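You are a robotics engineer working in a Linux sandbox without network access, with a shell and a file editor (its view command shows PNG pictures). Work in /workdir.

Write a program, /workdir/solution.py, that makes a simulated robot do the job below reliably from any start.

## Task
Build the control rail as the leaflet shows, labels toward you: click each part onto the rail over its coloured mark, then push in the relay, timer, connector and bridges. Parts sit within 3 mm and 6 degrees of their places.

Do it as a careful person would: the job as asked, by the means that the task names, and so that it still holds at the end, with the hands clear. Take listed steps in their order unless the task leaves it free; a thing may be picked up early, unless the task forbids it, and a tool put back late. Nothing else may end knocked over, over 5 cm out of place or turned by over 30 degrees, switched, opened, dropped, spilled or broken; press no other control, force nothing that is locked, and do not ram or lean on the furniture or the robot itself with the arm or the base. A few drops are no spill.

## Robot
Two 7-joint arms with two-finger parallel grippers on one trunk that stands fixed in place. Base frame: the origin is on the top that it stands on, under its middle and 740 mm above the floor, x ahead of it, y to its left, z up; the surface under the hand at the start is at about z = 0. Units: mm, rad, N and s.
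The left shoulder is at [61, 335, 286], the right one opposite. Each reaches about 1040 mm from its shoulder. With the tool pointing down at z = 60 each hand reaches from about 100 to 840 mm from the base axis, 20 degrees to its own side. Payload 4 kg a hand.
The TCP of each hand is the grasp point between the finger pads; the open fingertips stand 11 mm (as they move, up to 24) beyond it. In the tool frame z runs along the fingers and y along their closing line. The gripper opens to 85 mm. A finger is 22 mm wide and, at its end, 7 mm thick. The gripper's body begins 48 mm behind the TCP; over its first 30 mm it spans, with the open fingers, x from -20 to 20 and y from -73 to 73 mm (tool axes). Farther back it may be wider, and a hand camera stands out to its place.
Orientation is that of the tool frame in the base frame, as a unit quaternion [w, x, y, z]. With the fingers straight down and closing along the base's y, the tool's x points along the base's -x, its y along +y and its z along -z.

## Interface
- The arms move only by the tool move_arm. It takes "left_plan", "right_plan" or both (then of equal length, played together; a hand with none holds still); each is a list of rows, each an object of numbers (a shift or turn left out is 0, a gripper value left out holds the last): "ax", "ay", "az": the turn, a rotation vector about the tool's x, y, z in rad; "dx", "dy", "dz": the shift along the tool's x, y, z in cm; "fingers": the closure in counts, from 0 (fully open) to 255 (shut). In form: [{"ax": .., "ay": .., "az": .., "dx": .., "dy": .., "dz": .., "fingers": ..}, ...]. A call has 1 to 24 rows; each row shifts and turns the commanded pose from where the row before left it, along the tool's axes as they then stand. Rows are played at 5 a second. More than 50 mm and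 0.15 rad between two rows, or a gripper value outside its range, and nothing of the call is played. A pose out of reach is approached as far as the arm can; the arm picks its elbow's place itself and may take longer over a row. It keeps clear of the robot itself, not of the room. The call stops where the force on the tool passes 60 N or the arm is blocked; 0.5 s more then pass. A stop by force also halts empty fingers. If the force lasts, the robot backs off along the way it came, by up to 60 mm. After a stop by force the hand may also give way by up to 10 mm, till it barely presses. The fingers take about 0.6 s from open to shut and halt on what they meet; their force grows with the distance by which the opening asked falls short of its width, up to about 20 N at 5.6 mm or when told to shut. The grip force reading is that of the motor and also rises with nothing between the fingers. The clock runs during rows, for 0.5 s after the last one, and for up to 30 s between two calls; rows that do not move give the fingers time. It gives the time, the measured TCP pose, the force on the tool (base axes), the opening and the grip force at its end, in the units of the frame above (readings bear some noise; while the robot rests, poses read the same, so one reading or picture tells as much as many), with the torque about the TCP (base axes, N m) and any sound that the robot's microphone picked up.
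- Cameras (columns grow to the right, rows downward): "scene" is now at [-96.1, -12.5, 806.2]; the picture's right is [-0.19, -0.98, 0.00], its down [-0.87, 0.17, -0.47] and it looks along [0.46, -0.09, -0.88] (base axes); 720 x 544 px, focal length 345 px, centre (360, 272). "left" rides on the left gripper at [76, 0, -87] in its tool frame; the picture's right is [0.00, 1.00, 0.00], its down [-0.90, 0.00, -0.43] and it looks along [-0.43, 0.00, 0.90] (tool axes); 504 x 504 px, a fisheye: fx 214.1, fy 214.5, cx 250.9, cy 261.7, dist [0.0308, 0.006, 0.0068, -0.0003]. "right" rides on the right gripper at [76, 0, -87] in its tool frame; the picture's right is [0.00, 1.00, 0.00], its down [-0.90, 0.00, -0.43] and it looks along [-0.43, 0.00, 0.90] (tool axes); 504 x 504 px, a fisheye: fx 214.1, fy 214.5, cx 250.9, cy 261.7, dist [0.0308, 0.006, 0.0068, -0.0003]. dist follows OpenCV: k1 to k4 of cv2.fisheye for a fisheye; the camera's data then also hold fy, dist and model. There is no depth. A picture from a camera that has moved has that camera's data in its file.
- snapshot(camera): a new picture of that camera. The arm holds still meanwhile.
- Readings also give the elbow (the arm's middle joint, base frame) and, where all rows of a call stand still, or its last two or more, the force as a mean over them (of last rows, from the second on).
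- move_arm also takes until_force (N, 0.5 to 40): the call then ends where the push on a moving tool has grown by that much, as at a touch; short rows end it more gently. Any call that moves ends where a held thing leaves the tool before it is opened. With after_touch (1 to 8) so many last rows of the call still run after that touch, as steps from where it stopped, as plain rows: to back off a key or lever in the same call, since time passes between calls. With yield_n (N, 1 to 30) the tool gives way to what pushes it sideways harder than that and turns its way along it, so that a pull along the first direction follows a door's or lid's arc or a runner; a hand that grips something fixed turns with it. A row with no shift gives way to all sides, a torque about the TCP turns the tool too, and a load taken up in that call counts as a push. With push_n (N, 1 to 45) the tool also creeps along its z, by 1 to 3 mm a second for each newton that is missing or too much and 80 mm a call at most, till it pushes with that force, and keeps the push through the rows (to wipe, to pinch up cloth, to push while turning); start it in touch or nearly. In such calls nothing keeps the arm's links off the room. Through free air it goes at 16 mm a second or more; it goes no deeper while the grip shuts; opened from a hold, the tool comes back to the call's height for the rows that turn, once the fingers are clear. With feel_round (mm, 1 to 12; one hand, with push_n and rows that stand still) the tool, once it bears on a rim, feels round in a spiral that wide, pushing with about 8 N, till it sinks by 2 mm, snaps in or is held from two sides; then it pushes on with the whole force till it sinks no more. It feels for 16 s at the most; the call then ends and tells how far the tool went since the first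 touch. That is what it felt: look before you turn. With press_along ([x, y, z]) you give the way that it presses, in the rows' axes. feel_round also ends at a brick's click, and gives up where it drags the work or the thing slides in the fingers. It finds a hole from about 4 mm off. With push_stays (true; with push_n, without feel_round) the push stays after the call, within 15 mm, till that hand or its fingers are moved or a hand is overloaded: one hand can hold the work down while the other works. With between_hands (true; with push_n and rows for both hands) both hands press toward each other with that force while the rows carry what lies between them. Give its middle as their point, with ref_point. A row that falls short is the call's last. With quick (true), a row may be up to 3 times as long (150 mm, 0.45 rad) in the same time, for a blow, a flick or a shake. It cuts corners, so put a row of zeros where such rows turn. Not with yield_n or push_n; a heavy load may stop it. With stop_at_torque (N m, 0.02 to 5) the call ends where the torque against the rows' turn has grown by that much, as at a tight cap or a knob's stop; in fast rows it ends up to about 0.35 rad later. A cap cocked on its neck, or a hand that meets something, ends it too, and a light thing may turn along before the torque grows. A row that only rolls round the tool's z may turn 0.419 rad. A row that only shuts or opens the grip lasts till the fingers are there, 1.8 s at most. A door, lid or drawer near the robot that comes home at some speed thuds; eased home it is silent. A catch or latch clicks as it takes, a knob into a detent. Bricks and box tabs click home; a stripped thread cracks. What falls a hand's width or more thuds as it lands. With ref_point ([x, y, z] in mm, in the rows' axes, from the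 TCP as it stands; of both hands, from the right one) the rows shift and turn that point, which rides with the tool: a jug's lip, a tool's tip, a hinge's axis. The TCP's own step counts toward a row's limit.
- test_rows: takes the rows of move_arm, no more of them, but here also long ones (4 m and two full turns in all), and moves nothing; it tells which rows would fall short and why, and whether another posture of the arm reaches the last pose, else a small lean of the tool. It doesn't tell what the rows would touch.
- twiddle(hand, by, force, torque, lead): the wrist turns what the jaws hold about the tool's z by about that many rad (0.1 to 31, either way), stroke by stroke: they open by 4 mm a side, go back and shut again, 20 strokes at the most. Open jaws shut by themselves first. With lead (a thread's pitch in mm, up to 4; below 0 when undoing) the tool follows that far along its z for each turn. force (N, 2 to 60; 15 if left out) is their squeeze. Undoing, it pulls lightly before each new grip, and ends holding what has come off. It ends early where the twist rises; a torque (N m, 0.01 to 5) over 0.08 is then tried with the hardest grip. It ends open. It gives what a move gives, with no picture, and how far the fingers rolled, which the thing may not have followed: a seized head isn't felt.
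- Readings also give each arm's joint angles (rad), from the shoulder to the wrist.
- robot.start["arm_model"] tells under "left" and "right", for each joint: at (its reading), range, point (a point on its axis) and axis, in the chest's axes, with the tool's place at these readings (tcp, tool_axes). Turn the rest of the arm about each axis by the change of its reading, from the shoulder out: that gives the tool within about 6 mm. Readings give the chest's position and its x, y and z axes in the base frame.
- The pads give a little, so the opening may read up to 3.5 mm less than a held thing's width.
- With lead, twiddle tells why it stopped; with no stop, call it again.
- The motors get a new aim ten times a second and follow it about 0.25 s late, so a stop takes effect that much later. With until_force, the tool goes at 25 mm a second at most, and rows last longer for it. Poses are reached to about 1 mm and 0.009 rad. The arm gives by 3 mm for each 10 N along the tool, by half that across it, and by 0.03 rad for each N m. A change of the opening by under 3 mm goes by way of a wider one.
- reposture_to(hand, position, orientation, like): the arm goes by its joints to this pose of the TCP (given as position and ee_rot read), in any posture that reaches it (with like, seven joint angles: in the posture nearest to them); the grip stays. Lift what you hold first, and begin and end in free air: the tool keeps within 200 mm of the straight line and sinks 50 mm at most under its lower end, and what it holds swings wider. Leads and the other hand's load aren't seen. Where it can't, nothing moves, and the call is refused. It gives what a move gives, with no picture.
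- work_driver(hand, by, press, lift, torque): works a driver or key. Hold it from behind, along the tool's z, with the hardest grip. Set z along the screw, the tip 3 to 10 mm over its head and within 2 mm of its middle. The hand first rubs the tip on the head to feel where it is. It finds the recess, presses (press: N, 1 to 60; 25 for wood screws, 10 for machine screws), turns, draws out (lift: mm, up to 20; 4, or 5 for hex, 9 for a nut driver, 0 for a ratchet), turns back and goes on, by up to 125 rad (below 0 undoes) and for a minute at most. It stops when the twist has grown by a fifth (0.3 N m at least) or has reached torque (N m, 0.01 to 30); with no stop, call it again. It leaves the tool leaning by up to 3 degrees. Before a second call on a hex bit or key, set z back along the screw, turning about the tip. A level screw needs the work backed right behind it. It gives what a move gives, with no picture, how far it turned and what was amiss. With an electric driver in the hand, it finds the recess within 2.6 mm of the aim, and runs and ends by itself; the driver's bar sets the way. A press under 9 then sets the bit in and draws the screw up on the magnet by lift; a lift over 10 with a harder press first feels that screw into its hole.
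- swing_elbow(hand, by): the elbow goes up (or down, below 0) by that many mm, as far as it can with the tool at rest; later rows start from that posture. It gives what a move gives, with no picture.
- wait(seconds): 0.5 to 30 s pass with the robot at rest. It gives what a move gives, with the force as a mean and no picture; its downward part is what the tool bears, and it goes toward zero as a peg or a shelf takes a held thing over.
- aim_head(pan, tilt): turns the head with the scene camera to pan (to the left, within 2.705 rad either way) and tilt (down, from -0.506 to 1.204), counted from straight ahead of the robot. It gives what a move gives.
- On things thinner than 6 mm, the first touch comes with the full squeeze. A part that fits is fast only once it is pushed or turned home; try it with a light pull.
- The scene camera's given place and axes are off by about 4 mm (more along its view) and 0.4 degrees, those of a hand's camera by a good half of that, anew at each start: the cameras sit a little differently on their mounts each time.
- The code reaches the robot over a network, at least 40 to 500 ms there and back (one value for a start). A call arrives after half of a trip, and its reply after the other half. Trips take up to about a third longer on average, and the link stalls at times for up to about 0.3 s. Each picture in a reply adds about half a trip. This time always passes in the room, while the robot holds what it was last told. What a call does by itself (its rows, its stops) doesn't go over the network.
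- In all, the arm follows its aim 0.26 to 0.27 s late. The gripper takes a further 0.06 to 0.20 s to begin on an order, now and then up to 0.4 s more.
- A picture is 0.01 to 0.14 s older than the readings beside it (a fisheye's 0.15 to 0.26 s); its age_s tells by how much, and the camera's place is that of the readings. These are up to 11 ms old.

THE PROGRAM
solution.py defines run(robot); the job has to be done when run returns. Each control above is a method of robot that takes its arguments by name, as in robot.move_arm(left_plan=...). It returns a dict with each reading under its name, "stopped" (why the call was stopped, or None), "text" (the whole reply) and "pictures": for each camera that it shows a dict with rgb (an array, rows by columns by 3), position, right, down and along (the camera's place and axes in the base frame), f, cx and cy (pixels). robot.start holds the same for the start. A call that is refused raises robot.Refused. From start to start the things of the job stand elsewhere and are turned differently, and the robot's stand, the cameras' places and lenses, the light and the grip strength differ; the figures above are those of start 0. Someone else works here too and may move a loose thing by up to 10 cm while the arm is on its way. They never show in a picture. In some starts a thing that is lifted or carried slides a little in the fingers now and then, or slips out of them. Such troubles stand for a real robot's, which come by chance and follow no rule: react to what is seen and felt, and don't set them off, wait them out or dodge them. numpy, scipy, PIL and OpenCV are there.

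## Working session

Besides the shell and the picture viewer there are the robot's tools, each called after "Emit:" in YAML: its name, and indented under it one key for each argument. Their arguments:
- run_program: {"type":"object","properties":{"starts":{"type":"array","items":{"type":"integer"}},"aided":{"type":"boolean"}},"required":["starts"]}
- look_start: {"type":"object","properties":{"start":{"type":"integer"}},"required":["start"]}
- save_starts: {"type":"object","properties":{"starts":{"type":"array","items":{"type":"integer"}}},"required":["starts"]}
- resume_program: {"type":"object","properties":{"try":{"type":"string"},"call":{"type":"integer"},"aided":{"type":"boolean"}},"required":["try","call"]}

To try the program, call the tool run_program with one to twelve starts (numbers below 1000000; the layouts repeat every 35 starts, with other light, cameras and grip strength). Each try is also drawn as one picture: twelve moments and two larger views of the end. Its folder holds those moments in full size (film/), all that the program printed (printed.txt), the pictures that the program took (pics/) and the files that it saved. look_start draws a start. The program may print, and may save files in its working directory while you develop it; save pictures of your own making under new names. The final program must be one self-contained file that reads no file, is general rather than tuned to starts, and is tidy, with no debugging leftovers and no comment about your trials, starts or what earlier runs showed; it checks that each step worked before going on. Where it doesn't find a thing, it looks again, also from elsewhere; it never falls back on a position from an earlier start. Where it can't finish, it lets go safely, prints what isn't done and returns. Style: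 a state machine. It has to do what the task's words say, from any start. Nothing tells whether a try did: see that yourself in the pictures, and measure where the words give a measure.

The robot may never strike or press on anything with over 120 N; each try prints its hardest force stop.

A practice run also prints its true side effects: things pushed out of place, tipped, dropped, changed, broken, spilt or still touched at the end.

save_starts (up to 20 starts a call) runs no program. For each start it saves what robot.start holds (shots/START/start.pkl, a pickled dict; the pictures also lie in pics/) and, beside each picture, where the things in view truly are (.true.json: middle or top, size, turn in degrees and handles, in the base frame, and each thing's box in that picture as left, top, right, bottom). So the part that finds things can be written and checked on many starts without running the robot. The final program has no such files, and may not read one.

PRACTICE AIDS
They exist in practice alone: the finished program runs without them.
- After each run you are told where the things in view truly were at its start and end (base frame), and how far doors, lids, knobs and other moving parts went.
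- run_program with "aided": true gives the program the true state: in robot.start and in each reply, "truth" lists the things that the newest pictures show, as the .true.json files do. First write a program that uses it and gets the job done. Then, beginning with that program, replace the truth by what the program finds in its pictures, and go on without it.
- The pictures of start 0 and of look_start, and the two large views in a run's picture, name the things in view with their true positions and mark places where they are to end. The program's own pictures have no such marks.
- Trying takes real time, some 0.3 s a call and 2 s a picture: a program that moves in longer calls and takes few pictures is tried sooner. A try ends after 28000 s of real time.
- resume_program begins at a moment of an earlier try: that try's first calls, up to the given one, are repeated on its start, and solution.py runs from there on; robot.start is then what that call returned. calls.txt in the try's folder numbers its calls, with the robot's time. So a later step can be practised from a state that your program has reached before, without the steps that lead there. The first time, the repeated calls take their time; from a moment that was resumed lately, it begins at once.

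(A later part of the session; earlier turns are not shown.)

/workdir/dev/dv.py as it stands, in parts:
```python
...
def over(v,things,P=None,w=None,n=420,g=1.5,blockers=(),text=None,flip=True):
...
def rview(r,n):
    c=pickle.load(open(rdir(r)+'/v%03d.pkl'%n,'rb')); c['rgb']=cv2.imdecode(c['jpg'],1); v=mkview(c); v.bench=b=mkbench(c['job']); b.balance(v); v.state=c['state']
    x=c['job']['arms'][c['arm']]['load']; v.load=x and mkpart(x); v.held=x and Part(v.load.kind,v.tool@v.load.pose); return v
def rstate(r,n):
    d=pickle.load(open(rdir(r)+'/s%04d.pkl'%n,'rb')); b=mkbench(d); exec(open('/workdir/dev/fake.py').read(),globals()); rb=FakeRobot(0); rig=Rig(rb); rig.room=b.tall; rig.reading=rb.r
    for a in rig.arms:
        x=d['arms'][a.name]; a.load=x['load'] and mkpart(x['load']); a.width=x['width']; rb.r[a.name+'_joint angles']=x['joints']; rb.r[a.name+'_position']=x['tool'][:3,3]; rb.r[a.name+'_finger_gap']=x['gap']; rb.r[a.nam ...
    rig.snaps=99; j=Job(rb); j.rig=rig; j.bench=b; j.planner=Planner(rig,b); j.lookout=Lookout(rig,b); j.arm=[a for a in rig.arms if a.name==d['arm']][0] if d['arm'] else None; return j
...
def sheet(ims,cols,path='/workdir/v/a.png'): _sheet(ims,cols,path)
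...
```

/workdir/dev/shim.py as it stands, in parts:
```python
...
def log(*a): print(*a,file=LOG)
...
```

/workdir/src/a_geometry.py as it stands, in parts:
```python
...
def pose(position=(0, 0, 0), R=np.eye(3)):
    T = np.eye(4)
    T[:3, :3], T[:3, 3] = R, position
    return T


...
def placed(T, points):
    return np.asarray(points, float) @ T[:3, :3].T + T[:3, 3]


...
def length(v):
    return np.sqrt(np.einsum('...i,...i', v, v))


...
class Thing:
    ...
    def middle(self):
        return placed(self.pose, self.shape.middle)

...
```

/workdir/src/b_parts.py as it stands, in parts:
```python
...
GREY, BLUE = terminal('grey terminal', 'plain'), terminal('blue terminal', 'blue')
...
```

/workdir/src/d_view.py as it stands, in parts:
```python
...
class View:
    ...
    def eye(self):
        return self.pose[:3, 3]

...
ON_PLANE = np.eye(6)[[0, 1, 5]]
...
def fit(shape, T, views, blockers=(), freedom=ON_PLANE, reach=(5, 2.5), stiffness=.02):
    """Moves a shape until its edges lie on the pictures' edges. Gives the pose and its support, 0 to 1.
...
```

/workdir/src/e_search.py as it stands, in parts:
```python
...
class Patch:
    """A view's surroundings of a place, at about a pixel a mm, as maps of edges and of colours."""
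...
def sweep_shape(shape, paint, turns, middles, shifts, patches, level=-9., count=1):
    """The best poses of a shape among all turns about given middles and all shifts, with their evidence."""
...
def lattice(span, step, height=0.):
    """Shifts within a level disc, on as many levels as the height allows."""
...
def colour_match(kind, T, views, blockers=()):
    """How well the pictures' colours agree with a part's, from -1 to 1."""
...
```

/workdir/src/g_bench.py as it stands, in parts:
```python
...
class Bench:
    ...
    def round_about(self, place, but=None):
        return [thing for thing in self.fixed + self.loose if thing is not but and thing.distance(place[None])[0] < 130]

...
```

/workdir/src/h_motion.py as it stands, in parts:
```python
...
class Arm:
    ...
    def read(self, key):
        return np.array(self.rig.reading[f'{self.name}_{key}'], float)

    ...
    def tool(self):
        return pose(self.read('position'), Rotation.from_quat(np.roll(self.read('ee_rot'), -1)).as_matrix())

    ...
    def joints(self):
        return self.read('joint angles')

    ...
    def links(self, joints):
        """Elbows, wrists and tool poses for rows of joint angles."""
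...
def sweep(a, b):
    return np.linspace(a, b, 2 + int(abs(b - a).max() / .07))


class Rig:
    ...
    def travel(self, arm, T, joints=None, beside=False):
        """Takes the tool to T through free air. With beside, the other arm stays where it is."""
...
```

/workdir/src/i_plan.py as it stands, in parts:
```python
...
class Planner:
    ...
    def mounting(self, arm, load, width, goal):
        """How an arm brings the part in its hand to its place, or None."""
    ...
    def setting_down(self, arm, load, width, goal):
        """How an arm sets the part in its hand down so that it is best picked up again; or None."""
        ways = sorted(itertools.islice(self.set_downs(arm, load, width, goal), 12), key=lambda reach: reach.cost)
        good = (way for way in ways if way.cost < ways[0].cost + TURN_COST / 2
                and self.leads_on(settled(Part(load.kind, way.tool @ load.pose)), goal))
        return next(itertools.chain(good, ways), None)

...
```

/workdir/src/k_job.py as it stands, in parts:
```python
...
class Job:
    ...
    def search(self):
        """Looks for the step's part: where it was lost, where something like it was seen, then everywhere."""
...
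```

```bash
cd /workdir; grep -n "PICK\|SETBACK\|FIT" runs/021_start41/log.txt | awk -F: '$1>950 && $1<1360' | cut -c1-190; dev/L 021_start48 748 860 160 | grep -v "^ *[0-9]* [0-9]*s [lr] 1x\[0.0 0.0 0.0\] \["
```

```text
959:   PICK [165. 141.  13.] up 0 right carry tip [ 0.  0. 13.] w 10 25 lean 0 cost 1.9 seen 0.62 84
998:   FIT connector tool 0.0 seen 0.0 None
1005:   PICK [446. -30.   4.] up 90 right hand_over tip [-0.  -2.5  7. ] w 23 38 lean 0 cost 4.2 seen 0.62 138
1038:SETBACK the left arm was stopped: stopped (left hand): the held thing left the tool; the commanded pose is now the measured one
1063:   PICK [ 316. -128.   80.] up 90 right set_down tip [ 2. -0. 13.] w 9 24 lean 0 cost 12.4 seen 0.51 60
1086:   PICK [516. 216.   4.] up 90 left hand_over tip [-0.  -2.5  7. ] w 23 38 lean 0 cost 4.3 seen 0.69 152
1149:   FIT red bridge tool 0.0 seen -0.0 true [ 0.3 -0.6 -0.8]
1156:   PICK [165. 140.  11.] up 90 right set_down tip [ 9.5 -0.  10. ] w 9 24 lean 0 cost 12.2 seen 0.59 54
1179:   PICK [166. 141.  11.] up 90 right set_down tip [ 9.5 -0.  10. ] w 9 24 lean 0 cost 12.2 seen 0.63 64
1203:   PICK [ 540. -504.   11.] up 90 right set_down tip [ 9.5 -0.  10. ] w 9 24 lean 0 cost 12.2 seen 0.66 89
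1226:   PICK [ 525. -550.   11.] up 90 right set_down tip [ 6.8 -0.   7.9] w 9 24 lean 15 cost 12.4 seen 0.70 85
1253:   PICK [195. -39.  11.] up 90 left set_down tip [ 9.5 -0.  10. ] w 9 24 lean 0 cost 12.3 seen 0.69 90
1277:   PICK [ 178. -159.   11.] up 90 left set_down tip [ 9.5 -0.  10. ] w 9 24 lean 0 cost 12.2 seen 0.69 91
1300:   PICK [ 179. -100.   11.] up 90 left set_down tip [ 9.5 -0.  10. ] w 9 24 lean 0 cost 12.2 seen 0.71 87
1322:   PICK [524. 201.  11.] up 90 left set_down tip [ 9.5 -0.  10. ] w 9 24 lean 0 cost 12.2 seen 0.61 62
1345:   PICK [584. 200.  11.] up 90 left set_down tip [ 9.5 -0.  10. ] w 9 24 lean 0 cost 12.2 seen 0.61 71
1354:SETBACK the left hand was stopped on its way up: stopped in row 5 (left hand): the held thing left the tool; the commanded pose is now the measured one
 748 1236s r 4x[-0.0 -0.0 -25.0] [380.2 -18. 183. ] F [-1. 0.5 0.2] g 39.0 0.0 
 749 1237s r 3x[-0.0 -0.0 -70.0] [379.9 -68. 231.4] F [-0.3 -1. 0.8] g 39.0 0.0 
 view 111 left
 HELD red bridge hand_over v 111 across -0.6 rot 1.3 slip 0.9/-1.0 sup 0.52 true [-0.3 -0.2 1. ] tilt 45
carry red bridge cpu 90
 751 1242s repo r [ 391.9 -471. 290.4] F [ 1.1 -0.5 0.3] g 39.0 0.0 
 752 1245s repo l [ 283.4 -200.6 464. ] F [-0.6 -0.2 -0.1] g 8.8 20.8 
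 753 1247s repo l [310.4 -83.6 141.3] F [-0.2 -0.8 0.6] g 8.8 20.6 
 view 112 left
 HELD red bridge carry v 112 across 2.3 rot 0.7 slip 2.4/2.4 sup 0.50 true [0.7 0.6 4. ] tilt 0
SETBACK the red bridge has slid in the hand
recover red bridge cpu 90
 756 1250s l 1x[0.0 0.0 0.0] f255 [310.4 -84. 141.7] F [-0.2 -0.9 -0.7] g 8.8 20.6 
set_down red bridge cpu 90
 757 1254s repo l [ 179.1 -113.6 141.4] F [-0.6 0.2 -0.8] g 8.8 20.4 
 758 1258s l 3x[0.6 0.1 86.1] {'uf': 5} [ 179.1 -113.7 55.3] F [0.3 0.2 0.1] g 8.8 20.6 
 759 1261s l 20x[0.0 0.0 24.0] {'uf': 2.5} [ 179.9 -113.5 47.3] F [-0.4 -0.5 1. ] g 8.8 20.9 stopped in row 9 (left hand): the force on the tool changed by as m
 760 1262s l 1x[0.0 0.0 0.0] f192 [ 179.3 -113.2 47.3] F [0.3 0. 0.4] g 21.2 0.0 
 761 1264s l 4x[-0.0 -0.0 -22.0] [ 179.8 -112.9 69.2] F [-0.5 -0.4 0. ] g 21.2 0.1 
 762 1265s l 4x[-0.1 -0.0 -54.2] [ 180.4 -113.2 123.7] F [0.2 0.1 0.6] g 21.2 0.0 
plan red bridge cpu 92
approach red bridge cpu 94
 763 1268s l 1x[0.0 0.0 0.0] f0 [ 180.2 -113.1 123.4] F [-0.2 0.1 -0.3] g 85.2 0.1 
 764 1269s repo l [ 179.5 -113.8 109.7] F [ 0.2 -0.6 0.2] g 85.2 0.0 
 view 113 left
grasp red bridge cpu 94
 PICK [ 181. -114. 13.] up 0 left carry tip [-0. 0. 14.] w 9 24 lean 0 cost 1.8 seen 0.68 82
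 767 1273s l 2x[0.9 0.6 53.8] f183 {'uf': 8} [ 180.6 -113.4 56.3] F [-0.2 0. 0.8] g 24.3 0.0 
 768 1275s l 3x[-0.2 0.2 8.1] {'uf': 6} [ 179.6 -113.9 47.2] F [ 0.3 -0.5 0.5] g 24.3 0.0 
 769 1276s l 3x[0.7 0.7 7.1] {'uf': 6} [ 180.7 -114.5 40.2] F [ 0.1 -0.1 -0.2] g 24.3 0.0 
 770 1277s l 1x[0.4 -0.5 3.1] [ 180.7 -113. 36.8] F [-0.2 0.1 -0.3] g 24.3 0.1 
 771 1278s l 1x[-0.5 0.4 -0.2] [ 181.3 -113.8 37.5] F [-0.8 0.8 -0.4] g 24.3 0.0 
 772 1279s l 1x[0.0 0.0 0.0] f255 [ 181.5 -113.8 37.4] F [ 0.4 0.2 -0.3] g 9.0 20.4 
 view 114 left
 HELD red bridge grasp v 114 across -0.4 rot 0.4 slip 0.4/-1.0 sup 0.37 true [ 0.2 -0.1 -1.4] tilt 1
 774 1281s l 4x[-0.1 -0.0 -22.0] [ 181.3 -114.3 60.4] F [-0.1 0.9 1.1] g 9.0 20.5 
 775 1283s l 5x[-0.2 -0.0 -76.0] [ 180.8 -112.7 135.5] F [-0.9 -0.1 0.8] g 9.0 20.9 
carry red bridge cpu 94
 776 1285s repo l [310.8 -84. 136.3] F [-0.1 -1. 0.2] g 9.0 20.8 
 view 115 left
 HELD red bridge carry v 115 across -0.5 rot 0.8 slip 0.7/0.2 sup 0.44 true [-0. -0.5 -0.4] tilt 0
 779 1288s l 1x[0.4 0.1 15.4] {'uf': 6} [310.5 -83.3 120.1] F [-0.4 -1. 0.6] g 9.0 21.1 
 780 1290s l 1x[-0.2 0.2 14.5] {'uf': 6} [310.9 -83.6 105.9] F [-0.6 -0.2 -0.4] g 9.0 21.1 
insert red bridge cpu 94
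 view 116 left
 HELD red bridge insert v 116 across -0.8 rot 0.8 slip 0.9/0.5 sup 0.43 true [ 0.2 -0. -0.7] tilt 0
 783 1292s l 1x[-0.2 -0.3 4.5] [311.1 -83.8 101.6] F [-0.5 0. -0.7] g 9.0 21.1 
 784 1294s l 4x[0.0 0.0 0.0] [311. -83.9 101.8] F [ 0.1 -0.3 0.5] g 9.0 20.7 
 785 1295s l 3x[0.0 -0.0 2.0] [310.2 -83.4 99.5] F [ 0.1 -0.8 0.1] g 9.0 20.9 
 786 1296s l 3x[-0.2 0.4 2.0] [311.4 -83.5 97.7] F [ 0.1 0.2 -0.4] g 9.0 21.1 
 787 1298s l 3x[-0.2 -0.5 2.0] [310.4 -83.5 95.5] F [-0.2 0.8 -0.9] g 9.0 21.0 
 788 1299s l 3x[-0.0 0.0 2.0] [310.4 -84.1 94.1] F [0.3 0.1 0. ] g 9.0 20.8 
 789 1300s l 3x[0.0 -0.0 2.0] [309.9 -84.3 92.2] F [0.6 0.6 0.1] g 9.0 21.4 
 790 1302s l 3x[0.4 0.6 2.0] [309.7 -84.6 90.5] F [ 0.4 -0.1 0.2] g 9.0 20.9 
 791 1303s l 3x[0.6 0.7 2.0] [310.6 -83.4 88.2] F [-2.7 -0.6 -0.4] g 9.0 20.8 
 792 1304s l 3x[0.0 -0.0 2.0] [310.6 -83.9 86.3] F [-2.9 0.1 0.9] g 9.0 20.7 
 793 1306s l 3x[0.1 -0.2 2.0] [310.6 -84.1 86.2] F [-2.4 -0.3 2.6] g 9.0 20.7 
 794 1307s l 3x[0.0 0.0 2.0] [310.6 -84.1 86.2] F [-4.5 1.3 9.8] g 9.0 20.4 
 795 1308s l 3x[0.2 -0.5 2.0] [310.6 -84.1 86.2] F [-4.4 2.9 13.6] g 9.0 21.4 
 796 1310s l 3x[0.4 -0.5 2.0] [310.6 -84.2 86.2] F [-4.3 3. 15.9] g 9.0 20.9 
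 797 1311s l 3x[0.4 -0.5 2.0] [310.5 -84.2 86.2] F [-4.2 2.8 18.7] g 9.0 20.6 
 798 1312s l 3x[0.3 -0.5 2.0] [310.5 -84.2 86.1] F [-3.5 2.8 22.6] g 9.0 21.0 
 799 1313s l 1x[0.2 -0.3 -8.7] [310.4 -84.2 86.2] F [-0.4 -1.4 6.1] g 9.0 21.0 
 PRESS red bridge left True snap 0 pops 0 [ 0.4 -0.3 -1.4]
release red bridge cpu 94
 800 1315s l 1x[0.0 0.0 0.0] f210 [310.4 -83.9 86.1] F [ 0.7 -0.7 0.3] g 15.1 0.0 
 801 1316s l 4x[-0.1 0.0 -22.0] [308.8 -82.1 105.1] F [ 0.7 -0.2 -0.4] g 15.1 0.1 
 802 1318s l 2x[-0.1 -0.0 -18.6] [309.1 -82.4 124.1] F [-0.5 0.3 0.5] g 15.1 0.0 
 803 1319s l 1x[0.0 0.0 0.0] f0 [309.2 -82.6 124.3] F [-0.4 0.7 -0.2] g 85.0 0.1 
verify red bridge cpu 94
 view 117 left
 FIT red bridge tool 0.0 seen 0.0 true [-0.2 0.3 -0.8]
plan red bridge cpu 95
approach red bridge cpu 97
 805 1327s repo l [110.6 -22.6 112.7] F [ 0.1 -0.3 -0.8] g 85.0 0.2 
 view 118 left
grasp red bridge cpu 97
 PICK [112. -22. 4.] up 90 left set_down tip [ 6.3 -0.4 13.5] w 27 42 lean 15 cost 5.9 seen 0.62 153
 808 1332s l 3x[19.3 -0.5 70.1] f129 {'uf': 8} [110.2 -22.1 40.7] F [-0.3 0. 0.2] g 42.1 0.1 
 809 1334s l 4x[3.9 -0.1 10.0] {'uf': 6} [111.5 -23. 29.2] F [0.1 0.3 1. ] g 42.1 0.0 
 810 1335s l 1x[0.3 -0.8 2.2] [111.2 -21.6 26. ] F [1. 0.6 0. ] g 42.1 0.0 
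 811 1336s l 1x[-0.0 0.4 -0.8] [111.5 -22. 27.4] F [-0.1 0.4 1.3] g 42.3 0.1 
 812 1337s l 1x[0.0 0.0 0.0] f255 [112.2 -22.5 30.4] F [-0.3 0.8 -0.1] g 15.9 20.9 stops so far: 1, the hardest at 60 N | stopped in row 1 (left hand): the forc
SETBACK the fingers closed to 16 mm on the red bridge
recover red bridge cpu 97
 813 1338s l 1x[0.0 0.0 0.0] f171 [112.1 -22.6 30.3] F [-1.1 -0.6 0.2] g 27.9 0.1 stops so far: 1, the hardest at 60 N
 814 1340s l 4x[-5.6 0.0 -21.3] [112.2 -22.6 52.5] F [-0.6 -0.2 -0.5] g 27.9 0.0 stops so far: 1, the hardest at 60 N
 815 1341s l 5x[-18.3 -0.0 -70.2] [113.5 -21.8 125.6] F [-0.8 -0.5 0.6] g 27.9 0.0 stops so far: 1, the hardest at 60 N
search red bridge cpu 97
 816 1343s r 1x[0.0 0.0 0.0] f0 [ 392. -470.6 290.3] F [-0.2 0.5 0.2] g 85.4 0.0 stops so far: 1, the hardest at 60 N
 817 1346s repo l [212.7 173.3 302.3] F [ 0.8 -0.8 0.1] g 27.9 0.1 stops so far: 1, the hardest at 60 N
 818 1353s repo r [ 173.8 -143.3 170.1] F [ 0.1 0. -0.4] g 85.4 0.0 stops so far: 1, the hardest at 60 N
 view 119 right
 821 1356s l 1x[0.0 0.0 0.0] f0 [212.7 172.9 302.1] F [ 0.6 1.1 -0.4] g 85.2 0.2 stops so far: 1, the hardest at 60 N
 822 1358s repo r [ 261.3 -244.9 301.7] F [0. 0.3 0.1] g 85.4 0.0 stops so far: 1, the hardest at 60 N
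 823 1362s repo l [181.5 70.2 170.2] F [ 0. -0.2 -0.6] g 85.2 0.0 stops so far: 1, the hardest at 60 N
 view 120 left
 826 1365s repo l [116.9 75. 170. ] F [-0.3 0.3 -1.2] g 85.2 0.1 stops so far: 1, the hardest at 60 N
 view 121 left
 829 1368s repo l [ 55.4 77.1 169.9] F [-0.1 -1.1 0.5] g 85.2 0.0 stops so far: 1, the hardest at 60 N
 view 122 left
plan red bridge cpu 98
approach red bridge cpu 101
 832 1375s repo l [ 89.4 24.9 265.6] F [ 0.5 -0.2 -0.5] g 85.2 0.0 stops so far: 1, the hardest at 60 N
 833 1381s repo l [111.8 -28.6 112.5] F [ 0.2 0.4 -0.3] g 85.2 0.1 stops so far: 1, the hardest at 60 N
 view 123 left
grasp red bridge cpu 101
 PICK [113. -28. 4.] up 90 left set_down tip [ 6.3 -0.4 13.5] w 27 42 lean 15 cost 6.0 seen 0.65 161
 836 1386s l 3x[-19.4 0.3 70.2] f129 {'uf': 8} [111.5 -27. 38.3] F [ 0.5 -0.3 0.2] g 41.8 0.1 stops so far: 1, the hardest at 60 N
 837 1387s l 1x[-0.6 -0.8 -1.4] [112.5 -28.5 40.4] F [ 0.5 -0.9 0.3] g 41.8 0.0 stops so far: 1, the hardest at 60 N
 838 1388s l 4x[-2.7 0.2 10.0] {'uf': 6} [113.9 -28.4 30.3] F [1. 0.8 1.2] g 41.8 0.1 stops so far: 1, the hardest at 60 N
 839 1389s l 1x[0.5 -0.1 3.5] [111.4 -28.4 27. ] F [ 0.7 0.1 -0.5] g 41.8 0.0 stops so far: 1, the hardest at 60 N
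 840 1390s l 1x[-0.8 0.2 -0.2] [112.6 -28.6 27.3] F [ 0.4 0.3 -0.5] g 41.8 0.1 stops so far: 1, the hardest at 60 N
 841 1392s l 1x[0.0 0.0 0.0] f255 [113.3 -28.7 27.2] F [ 0.2 -0.3 0.8] g 26.9 21.1 stops so far: 1, the hardest at 60 N
 842 1393s l 4x[5.6 0.0 -21.3] [112.9 -28.6 48.6] F [-1. -0.1 0.3] g 26.9 21.1 stops so far: 1, the hardest at 60 N
 843 1395s l 5x[19.5 0.0 -75.1] [113.6 -28.1 126.5] F [ 0. -0.5 0.4] g 26.9 20.4 stops so far: 1, the hardest at 60 N
set_down red bridge cpu 101
 844 1398s repo r [ 420.6 -330.7 290.3] F [-0.6 -0.4 -0.6] g 85.4 0.1 stops so far: 1, the hardest at 60 N
 845 1400s repo l [ 180.2 -113.9 126.4] F [ 0.4 -0.3 0.2] g 26.9 20.8 stops so far: 1, the hardest at 60 N
 846 1401s l 3x[-21.6 -0.2 83.5] {'uf': 5} [ 179.3 -113.8 113.8] F [ 0.4 0.8 -0.7] g 0.0 15.2 heard: thud | stops so far: 1, the hardest at 60 N | stopped in ro
SETBACK the red bridge has slipped from the grip
recover red bridge cpu 103
 847 1402s l 1x[0.0 0.0 0.0] f255 [ 179.2 -113.8 113.5] F [-0.2 -0.8 -1.5] g 0.0 14.8 stops so far: 1, the hardest at 60 N
 848 1404s l 1x[0.0 0.0 0.0] f219 [ 179.2 -113.8 113.5] F [ 0.4 0.3 -0.7] g 12.0 0.0 stops so far: 1, the hardest at 60 N
 849 1405s l 2x[3.1 -0.0 -11.7] [ 179.2 -114. 126.3] F [ 0.6 -0.4 0.3] g 12.0 0.1 stops so far: 1, the hardest at 60 N
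search red bridge cpu 103
 850 1408s repo l [212.1 173.9 302. ] F [0.7 0.3 0.4] g 12.0 0.0 stops so far: 1, the hardest at 60 N
 851 1411s repo r [ 230.3 -157.7 169.9] F [-1. 0.3 0.3] g 85.4 0.2 stops so far: 1, the hardest at 60 N
 view 124 right
 854 1415s repo r [171.1 -92.5 169.5] F [ 0.3 0.6 -0.1] g 85.4 0.1 stops so far: 1, the hardest at 60 N
 view 125 right
 857 1418s repo r [108.4 -98.9 170.2] F [0.9 0.1 0.3] g 85.4 0.0 stops so far: 1, the hardest at 60 N
 view 126 right
 860 1426s repo r [ 150. -130.2 169.9] F [ 0.7 -1.1 -0.8] g 85.4 0.0 stops so far: 1, the hardest at 60 N
```

```bash
cd /workdir; cat dev/fake.py; cat > /tmp/r1.py <<'E'
exec(open('/workdir/dev/dv.py').read())
import re
rows=[]
for r in sorted(glob.glob('/workdir/runs/02[01]_*')):
    st='';held=False;cur=None
    for l in open(r+'/log.txt'):
        w=l.split()
        if not w: continue
        if not l.startswith(' '):
            if cur and cur['z']: rows.append(cur)
            cur=dict(r=r[-11:],st=w[0],z=[],t=[],what=' '.join(w[1:-2]),n=None) if w[0] in('carry','set_down') else None
        elif cur is not None and w[0].isdigit() and w[2]=='repo':
            p=[float(x) for x in re.search(r'\[(.*?)\]',l).group(1).split()]; g=float(re.search(r' g ([\d.]+) ([\d.]+)',l).group(2))
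            if g>10: cur['z'].append(p); cur['n']=cur['n'] or int(w[0])
H=np.array([max(p[2] for p in c['z']) for c in rows]); N=np.array([len(c['z']) for c in rows])
print(len(rows),'direct',(N==1).mean(),[(h,(H>h).mean().round(3)) for h in(180,220,260,300,400)])
from collections import Counter
print(Counter((c['st'],c['what']) for c in rows if max(p[2] for p in c['z'])>250))
for c in rows:
    if max(p[2] for p in c['z'])>250 and 'bridge' not in c['what']: print(c['r'],c['st'],c['what'],c['n'],np.round(c['z']).astype(int).tolist())
E
python /tmp/r1.py
```

```text
class FakeRobot:
    """kinematics-only stand-in, to test the planners offline"""
    class Refused(Exception): pass
    def __init__(s,n):
        s.start=start(n); s.r={k:v for k,v in s.start.items() if k!='pictures'}; s.n=0
    def reposture_to(s,hand,position,orientation,like):
        s.r=dict(s.r); s.r['time']+=abs(np.array(like)-s.r[hand+'_joint angles']).max()/.33+1
        s.r[hand+'_position']=position; s.r[hand+'_ee_rot']=orientation; s.r[hand+'_joint angles']=like; return s.r
    def move_arm(s,**k): s.r=dict(s.r); s.r['time']+=.7; return s.r
    def snapshot(s,camera):
        p=dict(s.start['pictures'][camera]); q=lambda r:pose(r[camera+'_position'],Rotation.from_quat(np.roll(r[camera+'_ee_rot'],-1)).as_matrix())
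        D=q(s.r)@inv(q(s.start)); p['position']=placed(D,p['position'])
        for k in('right','down','along'): p[k]=D[:3,:3]@p[k]
        return {'pictures':{camera:p}}
616 direct 0.7288961038961039 [(180, np.float64(0.244)), (220, np.float64(0.209)), (260, np.float64(0.131)), (300, np.float64(0.086)), (400, np.float64(0.05))]
Counter({('carry', 'red bridge'): 30, ('set_down', 'red bridge'): 9, ('carry', 'blue bridge'): 9, ('carry', 'grey terminal'): 6, ('set_down', 'black socket'): 4, ('set_down', 'timer'): 3, ('set_down', 'power supply'): 3, ('set_down', 'teal socket'): 3, ('set_down', 'breaker'): 2, ('carry', 'blue terminal'): 2, ('carry', 'green terminal'): 2, ('set_down', 'blue bridge'): 2, ('carry', 'timer'): 1, ('carry', 'end stop'): 1, ('set_down', 'blue terminal'): 1, ('set_down', 'grey terminal'): 1, ('carry', 'power supply'): 1, ('set_down', 'connector'): 1})
020_start10 set_down black socket 225 [[151, 130, 225], [630, -40, 336], [659, -480, 418], [518, -426, 120]]
020_start10 set_down timer 726 [[365, -298, 265], [193, 90, 129]]
/020_start2 set_down breaker 229 [[414, -261, 271], [410, -357, 155]]
/020_start2 carry timer 851 [[343, -179, 260]]
020_start23 set_down power supply 86 [[198, -515, 380], [503, -233, 311], [283, 272, 156]]
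020_start23 set_down black socket 183 [[344, -445, 266], [516, -531, 124]]
020_start23 carry end stop 589 [[284, 120, 266], [310, -285, 145]]
020_start24 set_down blue terminal 439 [[161, -40, 266], [512, -445, 155]]
020_start25 carry grey terminal 314 [[339, 204, 266], [309, -111, 154]]
020_start27 set_down power supply 195 [[189, -334, 393], [580, -402, 146]]
020_start27 set_down teal socket 355 [[482, -444, 516], [580, -188, 920], [474, -310, 418], [178, -119, 125]]
020_start27 set_down timer 801 [[516, -131, 303], [168, -123, 139]]
020_start30 carry grey terminal 258 [[363, 286, 265], [260, 174, 156]]
020_start30 set_down grey terminal 367 [[322, 111, 462], [473, 544, 149]]
020_start30 carry grey terminal 387 [[519, 413, 278], [260, 127, 156]]
020_start30 carry blue terminal 480 [[364, 370, 265], [260, 103, 156]]
020_start30 carry green terminal 593 [[365, 362, 266], [260, 79, 156]]
020_start31 set_down teal socket 226 [[250, -94, 374], [380, -365, 121]]
/020_start5 set_down black socket 157 [[347, -221, 266], [197, -615, 123]]
021_start41 set_down black socket 175 [[354, -243, 266], [168, 144, 123]]
021_start43 carry grey terminal 259 [[316, 161, 266], [311, -198, 156]]
021_start48 carry blue terminal 401 [[307, 149, 266], [310, -136, 155]]
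021_start54 carry power supply 152 [[188, -344, 393], [310, -89, 151]]
021_start54 set_down teal socket 264 [[181, -285, 393], [386, -269, 308], [506, -539, 123]]
021_start54 carry green terminal 665 [[188, 42, 264]]
021_start57 carry grey terminal 388 [[297, 135, 266], [311, -224, 155]]
021_start61 set_down breaker 119 [[106, 27, 266], [179, -115, 164]]
021_start63 set_down power supply 109 [[352, -175, 461], [161, -138, 136]]
021_start64 set_down connector 793 [[461, -520, 306], [515, -402, 125]]
021_start67 carry grey terminal 380 [[275, 248, 380], [310, -60, 155]]
021_start68 set_down timer 709 [[100, 26, 265], [169, -112, 131]]
```

```bash
cd /workdir; cat > /tmp/r2.py <<'E'
exec(open('/workdir/dev/dv.py').read())
import re
def cases(pat='02[01]_*',high=250):
    for r in sorted(glob.glob('/workdir/runs/'+pat)):
        n=0;cur=None
        for l in open(r+'/log.txt'):
            w=l.split()
            if not w: continue
            if w[0].isdigit(): n=int(w[0])
            if w[0]=='view': n+=1
            if not l.startswith(' '):
                if cur and cur['z'] and max(cur['z'])>high: yield r,cur
                cur=dict(st=w[0],z=[],what=' '.join(w[1:-2]),n=n) if w[0] in('carry','set_down') else None
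            elif cur is not None and w[0].isdigit() and w[2]=='repo':
                p=[float(x) for x in re.search(r'\[(.*?)\]',l).group(1).split()]; g=float(re.search(r' g ([\d.]+) ([\d.]+)',l).group(2))
                if g>10: cur['z'].append(p[2])
def loaded_path(j,reach):
    arm=j.arm; path=[]; sw=j.rig.swing
    def swing(a,p,q,T=None):
        if a is arm: path.extend(sweep(p,q))
        return sw(a,p,q,T)
    j.rig.swing=swing; j.rig.travel(arm,reach.hover,reach.joints); return np.array(path)
if __name__=='__main__':
  for r,c in list(cases(sys.argv[1] if len(sys.argv)>1 else '02[01]_*'))[::int(sys.argv[2]) if len(sys.argv)>2 else 1]:
    try: j=rstate(r,c['n'])
    except FileNotFoundError: print('nofile',r,c); continue
    a=j.arm; q0=a.joints; t0=time.process_time()
    reach=j.planner.mounting(a,a.load,a.width,j.goal) if c['st']=='carry' else j.planner.setting_down(a,a.load,a.width,j.goal)
    try: P=loaded_path(j,reach); z=placed(np.eye(4),a.links(P)[2][:,:3,3]); s='z max %3.0f mean %3.0f xmin %4.0f len %.1f'%(z[:,2].max(),z[:,2].mean(),z[:,0].min(),abs(np.diff(P,axis=0)).max(1).sum())
    except Setback as e: s=str(e)
    print(r[-11:],c['n'],c['st'][:3],c['what'][:9].ljust(9),a.name[0],'was %3.0f'%max(c['z']),s,q0.round(1),reach.joints.round(1),'%.1fs'%(time.process_time()-t0),flush=True)
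E
python /tmp/r2.py '02[01]_*' 2 2>&1 | cut -c1-200
```

```text
020_start10 224 set black soc r was 418 the right arm finds no way to [ 518. -416.  120.] [1.4 0.9 0.  1.2 0.1 1.6 0.2] [ 0.6  0.8  0.3  2.4 -1.1 -0.9 -0.1] 3.3s
020_start10 888 set red bridg l was 266 z max 266 mean 192 xmin  195 len 1.8 [-0.5  0.7  0.2  2.3 -0.9  1.2 -0.1] [ 1.3  0.5  0.   1.8 -0.   0.8  1.1] 1.1s
/020_start2 227 set breaker   r was 271 z max 275 mean 210 xmin  271 len 1.5 [ 1.4  0.8 -0.2  2.   0.8  1.4 -0.9] [ 1.   0.9  0.5  1.8  0.5  1.3 -2.5] 1.1s
/020_start2 999 car red bridg r was 428 z max 428 mean 276 xmin  211 len 1.3 [ 0.1  0.4 -0.1  2.2 -1.2  0.8  0.8] [ 1.2  0.4 -0.   2.  -0.   0.8  0.4] 0.2s
/020_start2 1128 car blue brid l was 432 z max 432 mean 277 xmin  209 len 1.3 [ 0.2  0.4 -0.1  2.2 -1.3  0.8 -2.3] [ 1.2  0.4  0.   1.9 -0.   0.8 -2.8] 0.2s
020_start20 879 car blue brid r was 391 z max 391 mean 259 xmin  310 len 1.3 [ 0.1  0.4 -0.1  2.2 -1.2  0.8  0.8] [ 0.4  0.2 -0.   2.3  0.   0.7  1.2] 0.2s
020_start21 848 car red bridg r was 438 z max 438 mean 281 xmin  302 len 1.3 [ 0.1  0.4 -0.1  2.2 -1.2  0.8  0.8] [ 0.9  0.4 -0.   1.9  0.   0.8  0.7] 0.2s
020_start21 966 car blue brid r was 431 z max 430 mean 277 xmin  307 len 1.3 [ 0.1  0.4 -0.1  2.2 -1.3  0.8 -2.3] [ 0.9  0.4 -0.   1.9  0.   0.8 -2.4] 0.3s
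020_start23 182 set black soc r was 266 z max 266 mean 203 xmin  171 len 1.3 [-0.2  0.4  0.2  2.3  0.2  0.9  0.3] [-0.6  1.  -0.1  1.  -0.4  1.5 -0.9] 1.3s
020_start23 765 car red bridg r was 398 z max 398 mean 262 xmin  311 len 1.3 [ 0.1  0.4 -0.1  2.2 -1.3  0.8 -2.3] [ 0.5  0.2 -0.   2.2 -0.   0.7 -2.1] 0.2s
020_start23 842 car red bridg r was 394 z max 394 mean 260 xmin  310 len 1.3 [ 0.1  0.4 -0.1  2.2 -1.3  0.8 -2.3] [ 0.4  0.2 -0.   2.3  0.   0.7 -2. ] 0.2s
020_start24 438 set blue term r was 266 z max 266 mean 217 xmin  112 len 2.3 [ 1.8  0.6  0.5  1.6 -0.4  0.7 -2.8] [-0.5  0.6 -0.1  1.6 -0.2  1.1 -1.1] 1.3s
020_start25 959 car red bridg l was 308 z max 309 mean 220 xmin  298 len 2.8 [ 0.1  0.4 -0.1  2.2 -1.2  0.8 -2.3] [1.1 0.6 0.  1.5 0.  1.  0.5] 0.3s
020_start27 194 set power sup r was 393 z max 393 mean 300 xmin  189 len 2.9 [ 0.3  0.6  0.2  2.1 -1.5  0.9 -0.6] [-0.4  0.7  0.2  1.9 -1.3  1.   2.3] 1.1s
020_start27 800 set timer     l was 303 z max 302 mean 219 xmin  169 len 1.4 [ 1.4  1.2  0.1  0.4  0.2  1.5 -1.3] [ 1.5  0.7  0.1  1.5  0.2  1.1 -2.3] 1.5s
020_start27 1048 car red bridg r was 413 z max 413 mean 269 xmin  310 len 1.3 [ 0.1  0.4 -0.1  2.2 -1.2  0.8  0.8] [ 0.7  0.3 -0.   2.1  0.   0.7  0.8] 0.2s
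/020_start3 848 car red bridg r was 412 z max 411 mean 268 xmin  310 len 1.3 [ 0.2  0.4 -0.1  2.2 -1.2  0.8 -2.3] [ 0.7  0.3 -0.   2.1  0.   0.7 -2.3] 0.2s
020_start30 366 set grey term l was 462 z max 462 mean 300 xmin  322 len 2.0 [ 0.6  0.6  0.4  1.8  0.1  1.2 -2.5] [-1.   1.1 -0.2  1.1 -0.5  1.8 -0.7] 1.0s
020_start30 479 car blue term l was 265 z max 266 mean 211 xmin  260 len 1.8 [-0.5  0.5 -0.   1.7 -0.   0.9 -1.1] [0.9 0.2 0.  2.2 0.  0.7 0.7] 0.1s
020_start30 1019 set blue brid l was 380 z max 379 mean 254 xmin  106 len 2.4 [1.6 0.6 0.2 2.3 0.1 1.1 0.2] [-0.8  0.9 -0.1  1.3 -0.5  1.5 -0.6] 0.9s
020_start31 225 set teal sock r was 374 z max 374 mean 233 xmin  251 len 2.2 [-0.1  0.9 -0.1  1.2 -0.1  1.5 -0.3] [ 1.1  0.9  0.6  2.   0.5  0.9 -2.5] 1.0s
020_start31 874 car red bridg r was 454 z max 453 mean 288 xmin  291 len 1.3 [ 0.2  0.4 -0.1  2.2 -1.2  0.8 -2.3] [ 1.   0.5 -0.   1.8  0.   0.9 -2.5] 0.1s
020_start31 950 car blue brid r was 445 z max 444 mean 283 xmin  296 len 1.3 [ 0.2  0.4 -0.1  2.2 -1.2  0.8 -2.3] [ 0.9  0.5 -0.   1.8  0.   0.8 -2.5] 0.2s
/020_start5 889 car red bridg r was 394 z max 394 mean 260 xmin  310 len 1.3 [ 0.1  0.4 -0.1  2.2 -1.3  0.8 -2.3] [ 0.5  0.2 -0.   2.3  0.   0.7 -2. ] 0.2s
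021_start41 849 car red bridg r was 401 z max 400 mean 263 xmin  311 len 1.2 [ 0.1  0.4 -0.1  2.2 -1.2  0.8  0.8] [ 0.5  0.2 -0.   2.2  0.   0.7  1. ] 0.2s
021_start41 1082 set red bridg r was 266 z max 129 mean 128 xmin  164 len 1.2 [ 0.8  1.1 -0.1  0.7 -0.1  1.2  0.8] [ 1.1  0.7 -0.1  1.6 -0.2  1.   2. ] 14.0s
021_start41 1121 set red bridg r was 266 z max 130 mean 128 xmin  164 len 0.9 [ 1.4  0.9  0.1  1.   0.2  1.2 -1.4] [ 1.6  0.7  0.2  1.5  0.1  1.1 -2.3] 21.3s
021_start41 1420 set red bridg r was 266 z max 126 mean 126 xmin  168 len 2.3 [-0.9  0.4  0.   2.1 -0.   0.7  0.9] [ 1.3  0.6 -0.   1.6 -0.   0.9 -1.3] 23.0s
021_start43 779 car red bridg r was 395 z max 395 mean 261 xmin  311 len 1.3 [ 0.1  0.4 -0.1  2.2 -1.3  0.8 -2.3] [ 0.5  0.2 -0.   2.3  0.   0.7 -2. ] 0.3s
021_start48 399 car blue term l was 266 z max 266 mean 222 xmin  307 len 1.2 [ 0.2  0.7  0.   1.4 -0.   1.1 -1.5] [ 1.1  0.7  0.   1.4  0.   1.1 -2.7] 0.4s
021_start48 888 car red bridg r was 414 z max 414 mean 270 xmin  310 len 1.3 [ 0.1  0.4 -0.1  2.2 -1.3  0.8 -2.3] [ 0.7  0.3 -0.   2.1 -0.   0.7 -2.3] 0.3s
021_start54 263 set teal sock r was 393 z max 393 mean 281 xmin  153 len 5.2 [ 0.8  0.6  0.5  2.3 -0.1  1.1 -2.8] [-0.8  0.7  0.1  1.8 -1.   1.1  2.4] 1.3s
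021_start57 387 car grey term l was 266 z max 266 mean 227 xmin  297 len 3.0 [ 0.5  0.7  0.   1.4 -0.   1.1 -2.6] [ 1.1  0.8  0.   1.1 -0.   1.2  0.4] 0.1s
021_start57 839 car red bridg l was 315 z max 315 mean 226 xmin  309 len 2.7 [ 0.1  0.4 -0.1  2.2 -1.2  0.8 -2.3] [1.1 0.8 0.  1.2 0.  1.2 0.4] 0.2s
021_start61 907 car red bridg r was 414 z max 413 mean 269 xmin  313 len 1.3 [ 0.2  0.4 -0.1  2.2 -1.2  0.8 -2.3] [ 0.7  0.3 -0.   2.1  0.   0.7 -2.3] 0.2s
021_start64 792 set connector r was 306 z max 307 mean 199 xmin  167 len 1.3 [-0.2  0.6  0.6  2.2 -0.3  1.2 -2.8] [ 0.2  0.8 -0.1  1.7  0.9  1.2 -2.5] 1.2s
021_start64 935 car red bridg r was 395 z max 395 mean 261 xmin  311 len 1.3 [ 0.1  0.4 -0.1  2.2 -1.3  0.8 -2.3] [ 0.4  0.2 -0.   2.3 -0.   0.7 -2. ] 0.2s
021_start67 811 car red bridg r was 428 z max 428 mean 275 xmin  308 len 1.3 [ 0.2  0.4 -0.1  2.2 -1.3  0.8 -2.3] [ 0.9  0.4 -0.   2.  -0.   0.8 -2.4] 0.2s
021_start67 994 car blue brid r was 419 z max 418 mean 271 xmin  311 len 1.3 [ 0.1  0.4 -0.1  2.2 -1.2  0.8  0.8] [ 0.8  0.3 -0.   2.1  0.   0.7  0.8] 0.2s
021_start68 814 car red bridg r was 418 z max 418 mean 271 xmin  311 len 1.3 [ 0.2  0.4 -0.1  2.2 -1.3  0.8 -2.3] [ 0.8  0.3 -0.   2.1 -0.   0.7 -2.3] 0.2s
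021_start69 771 car red bridg r was 417 z max 417 mean 270 xmin  310 len 1.3 [ 0.1  0.4 -0.1  2.2 -1.3  0.8  0.8] [ 0.8  0.3 -0.   2.1  0.   0.7  0.8] 0.1s
```

```bash
cd /workdir; cat /tmp/t6.py; cat /tmp/p1.py; cat /tmp/ed.py; dev/L 021_start68 240 310 150 | grep -v "^ *[0-9]* [0-9]*s [lr] 1x\[0.0 0.0 0.0\] \["
```

```text
exec(open('/workdir/dev/dv.py').read())
for r,n in (('012_start12',163),('012_start16',None)):
    fs=sorted(glob.glob(f'/workdir/runs/{r}/s0*.pkl')); 
    n=n or [int(f[-8:-4]) for f in fs if pickle.load(open(f,'rb'))['next']=='plan'][5]
    j=rstate('/workdir/runs/'+r,n); b=j.bench; pl=j.planner
    for i in range(5):
        t0=time.time(); j.plan(); p=j.pick; print(r,p.part.middle.round(),'up %.0f'%lean_of(p.part.pose[:3,2]),p.arm.name,p.purpose,p.more,'%.1f'%p.cost,'%.1fs'%(time.time()-t0))
        if p.purpose!='set_down': break
        b.loose.remove(p.part); load=Part(p.part.kind,inv(p.grip.tool)); re=pl.setting_down(p.arm,load,p.grip.width,j.goal); pl.used.append(re.tool[:3,3]); b.loose.append(settled(Part(load.kind,re.tool@load.pose)))
# pressing
r='/workdir/runs/012_start1'; fs=sorted(glob.glob(r+'/s0*.pkl'))
for f in (fs[-1],fs[len(fs)*2//3]):
    j=rstate(r,int(f[-8:-4])); t0=time.time()
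    for p in j.bench.fitted:
        x=j.planner.pressing(p); print(p.kind.name[:5],x and (x[0].name[0],local(p.pose,x[1].tool[:3,3])[:2].round().astype(int).tolist()),end='; ')
    print('%.1f'%(time.time()-t0))
exec(open('/workdir/dev/dv.py').read()); exec(open('/workdir/dev/fake.py').read())
BY={k.name:k for k in KINDS}
def goal_of(b,i):
    if i<13: return b.board.pose@pose((MARKS[i],0,SEAT))
    k,h,seat=PLUGS[i-13]; return b.board.pose@pose((np.mean([MARKS[j] for j in h]),0,SEAT))@pose(seat)
for s in list(map(int,sys.argv[1:])) or LAY:
    b,V,T=bench_of(s); del V
    b.loose=[Part(BY[p[0]],p[1]) for p in pickle.load(open('/workdir/data/%d/parts.pkl'%s,'rb'))]
    rig=Rig(FakeRobot(s)); rig.room=b.tall; pl=Planner(rig,b); T0=time.time(); out=[]
    for i,k in enumerate(KIT):
        for n in range(4):
            t0=time.time(); g=goal_of(b,i); p=pl.pick([q for q in b.loose if q.kind is k],g)
            if not p: print(s,k.name,'NO PLAN',[(q.middle.round(),round(lean_of(q.pose[:3,2]))) for q in b.loose if q.kind is k]); break
            tip=placed(p.grip.tool,(0,0,tip_reach(p.grip.width)))
            if len(sys.argv)==2 or (n and p.purpose=='set_down') or p.cost>7: print(s,'%-14s'%k.name,p.part.middle.round(),'up %.0f'%lean_of(p.part.pose[:3,2]),p.arm.name,p.purpose,'tip',tip.round(1),'w',p.grip.width,p.grip.opening,'lean %.0f'%lean_of(-p.reach.tool[:3,2]),'cost %.1f %.1f %.1f'%(p.grip.cost,p.reach.cost,p.cost),'%.1fs'%(time.time()-t0))
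            b.loose.remove(p.part)
            if p.purpose!='set_down': break
            load=Part(k,inv(p.grip.tool)); r=pl.setting_down(p.arm,load,p.grip.width,g); P=r.tool@load.pose; b.loose.append(Part(k,pose(P[:3,3]*(1,1,0)+UP*resting(k,P[:3,:3])[2,3],P[:3,:3])))
            out.append(k.name[:5])
        b.fitted.append(Part(k,g))
    print(s,'total %.0fs'%(time.time()-T0),out)
def sub(f,a,b,n=1):
    f='/workdir/src/'+f if '/' not in f else f
    t=open(f).read(); assert t.count(a)==n,(f,a[:60],t.count(a)); open(f,'w').write(t.replace(a,b))
 240 429s r 4x[0.0 -0.0 -22.0] [309.6 -62.8 72.2] F [-0.5 0.1 0.5] g 62.0 0.1 
 241 431s r 4x[0.0 -0.0 -45.4] [309.9 -63.4 116.7] F [-0.3 0.3 -0.4] g 62.0 0.1 
 242 432s r 1x[0.0 0.0 0.0] f0 [309.9 -63.3 116.6] F [-0.3 -0.1 -0.5] g 84.6 0.0 
verify grey terminal cpu 79
 view 42 right
 FIT teal socket tool 0.0 seen 0.1 true [ 0.2 -0.8 0.4]
plan grey terminal cpu 79
search grey terminal cpu 79
 244 435s repo l [427. 155.6 124. ] F [0.2 0.6 0.4] g 84.8 0.2 
 view 43 left
 247 437s repo l [432.7 83.8 124.7] F [-1.1 0. 0.1] g 85.3 0.0 
 view 44 left
 250 440s repo l [509.5 80.5 124.6] F [-0.5 0.3 -1.8] g 85.3 0.1 
 view 45 left
plan grey terminal cpu 84
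approach grey terminal cpu 86
 253 449s repo l [507.4 83. 197.1] F [-0.4 0.2 0.7] g 85.3 0.0 
 254 451s repo l [423.9 328.2 137.6] F [-0.1 -0.3 0.1] g 85.3 0.1 
 view 46 left
SETBACK the grey terminal is not where it was
recover grey terminal cpu 86
search grey terminal cpu 86
 257 456s repo l [351.8 392.1 170.1] F [ 0.2 -1.2 -1. ] g 85.3 0.0 
 view 47 left
 260 458s repo l [349.4 328.3 170.3] F [-1.3 -0.7 0.6] g 85.3 0.1 
 view 48 left
 263 462s repo l [279.7 450.7 170.4] F [0.7 0. 0. ] g 85.3 0.1 
 view 49 left
 266 469s repo l [347. 404.3 170.4] F [0.2 0.2 0.1] g 85.3 0.1 
 view 50 left
plan grey terminal cpu 99
approach grey terminal cpu 101
 269 488s repo r [ 261.5 -415.4 302.3] F [-0.1 0.1 0. ] g 84.6 0.1 
 270 494s repo l [471.6 52.8 132.6] F [-0.3 0.5 -0.3] g 85.3 0.1 
 view 51 left
SETBACK the grey terminal is not where it was
recover grey terminal cpu 101
search grey terminal cpu 101
 273 498s repo l [455.3 131.3 234.2] F [ 0.4 0.6 -0.2] g 85.3 0.0 
 274 499s repo l [463.5 127. 170.1] F [ 0.1 -0.2 0. ] g 85.3 0.0 
 view 52 left
 277 502s repo l [458.6 197.9 170.1] F [0.5 0.6 0.5] g 85.3 0.1 
 view 53 left
 280 504s repo l [386. 132.5 169.9] F [ 0.1 -0.1 0.2] g 85.3 0.0 
 view 54 left
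 283 507s repo l [538.6 194.3 170. ] F [-0.4 0. -1. ] g 85.3 0.1 
 view 55 left
plan grey terminal cpu 104
approach grey terminal cpu 104
 286 515s repo l [217.4 -23.1 109.7] F [-1.1 0.4 0.3] g 85.3 0.1 
 view 56 left
SETBACK the grey terminal is not where it was
recover grey terminal cpu 104
search grey terminal cpu 104
 289 519s repo l [261.3 244.8 302.1] F [ 0.2 -0.7 0.1] g 85.3 0.0 
 290 524s repo r [146.1 -83.4 170.2] F [ 0. 0.1 -0.5] g 84.6 0.0 
 view 57 right
 293 528s repo r [ 261.7 -245. 301.8] F [-0.1 0.6 0.8] g 84.6 0.0 
 294 532s repo l [284.2 47.4 169.3] F [-0.3 0.7 -0.5] g 84.8 0.0 
 view 58 left
 297 534s repo l [213.7 54.5 169.6] F [0. 0.3 0. ] g 85.3 0.1 
 view 59 left
 300 538s repo l [ 83.7 64. 170. ] F [-0.4 -0.2 0. ] g 85.3 0.0 
 view 60 left
plan grey terminal cpu 108
approach grey terminal cpu 109
 303 546s repo l [261.8 245.1 302.5] F [-0.1 0.4 -0.8] g 85.3 0.1 
 304 550s repo r [215.4 -23.2 110.2] F [ 0.3 -0.4 -0.5] g 84.6 0.2 
 view 61 right
grasp grey terminal cpu 109
 PICK [219. -25. 23.] up 0 right carry tip [-3. 0. 33.] w 36 51 lean 0 cost 2.1 seen 0.57 53
 307 553s r 2x[0.5 1.1 36.7] f102 {'uf': 8} [216.9 -23.9 73.4] F [ 0.1 0.7 -0.2] g 50.7 0.0 
 308 555s r 5x[-0.8 0.6 14.2] {'uf': 6} [215.5 -25.1 59.4] F [-1.2 0.4 0. ] g 50.7 0.1 
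 309 556s r 1x[0.5 -0.6 3.2] [215.9 -24.3 56.2] F [-0.5 0.3 -0.3] g 50.7 0.0 
 310 558s r 1x[0.0 0.0 0.0] f255 [215.9 -24.9 56.2] F [ 0.8 1.2 -0.1] g 36.1 33.5 
 view 62 right
 HELD grey terminal grasp v 62 across -0.0 rot 0.3 slip 0.1/-1.0 sup 0.59 true [-1. 0.3 -0.1] tilt 0
```

```bash
cd /workdir; cat > /tmp/a1.py <<'E'
exec(open('/workdir/dev/dv.py').read())
r='/workdir/runs/021_start68'; ims=[]
for n in (46,51,56,61):
    v=rview(r,n); b=v.bench; ray=v.tool[:3,3]+v.tool[:3,2]*70
    p=min([q for q in b.loose if q.kind is GREY],key=lambda q:length(q.middle-ray))
    print(n,p.middle.round(),p.pose[2,:3].round(2),'%.2f %.0f'%(p.support,p.score),np.exp(v.white).round(),[(q.middle.round().tolist(),round(q.support,2),round(q.score)) for q in b.loose if q.kind is GREY])
    ims.append(over(v,[p],w=220,n=400,g=1.))
    others=b.round_about(p.middle,p); patches=[Patch(v,p.middle,70)]
    T,s=fit(p.shape,p.pose,[v],others,ON_PLANE,(4,2.5)); print('   ',s,colour_match(p.kind,T,[v],others),sweep_shape(p.shape,p.kind.paint,T[None,:3,:3],placed(T,p.shape.middle),lattice(1,1),patches,0)[0][1])
ims+= [np.ascontiguousarray(cv2.resize(rview(r,n).rgb,(400,400))[::-1,::-1]) for n in (46,51,56,61)]
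sheet(ims,4)
E
python /tmp/a1.py
```

```text
46 [394. 390.  25.] [ 0.51  0.86 -0.05] 0.55 40 [142. 141. 127.] [([144.0, 296.0, 23.0], 0.54, 73), ([376.0, 431.0, 23.0], 0.55, 81), ([147.0, -0.0, 23.0], 0.58, 93), ([394.0, 390.0, 25.0], 0.55, 40)]
    0.1192351629353835 0.010570304675849802 -68.20137786865234
51 [516.  77.  31.] [0.39 0.91 0.17] 0.59 36 [133. 129. 115.] [([145.0, 296.0, 23.0], 0.58, 88), ([377.0, 431.0, 23.0], 0.54, 85), ([147.0, -0.0, 23.0], 0.58, 93), ([516.0, 77.0, 31.0], 0.59, 36)]
    0.27140149090995075 -0.05388588430059272 -9.494461059570312
56 [221. -23.  23.] [0. 0. 1.] 0.59 51 [160. 159. 145.] [([145.0, 296.0, 23.0], 0.58, 88), ([377.0, 431.0, 23.0], 0.54, 85), ([147.0, -0.0, 23.0], 0.58, 93), ([221.0, -23.0, 23.0], 0.59, 51)]
    0.5709883865667862 -0.4936678396420527 -13.078559875488281
61 [219. -24.  23.] [0. 0. 1.] 0.52 50 [193. 189. 176.] [([144.0, 296.0, 23.0], 0.55, 53), ([377.0, 431.0, 23.0], 0.54, 85), ([147.0, 0.0, 23.0], 0.54, 79), ([219.0, -24.0, 23.0], 0.52, 50)]
    0.5716202271247368 -0.13722838134134085 49.17454528808594
```

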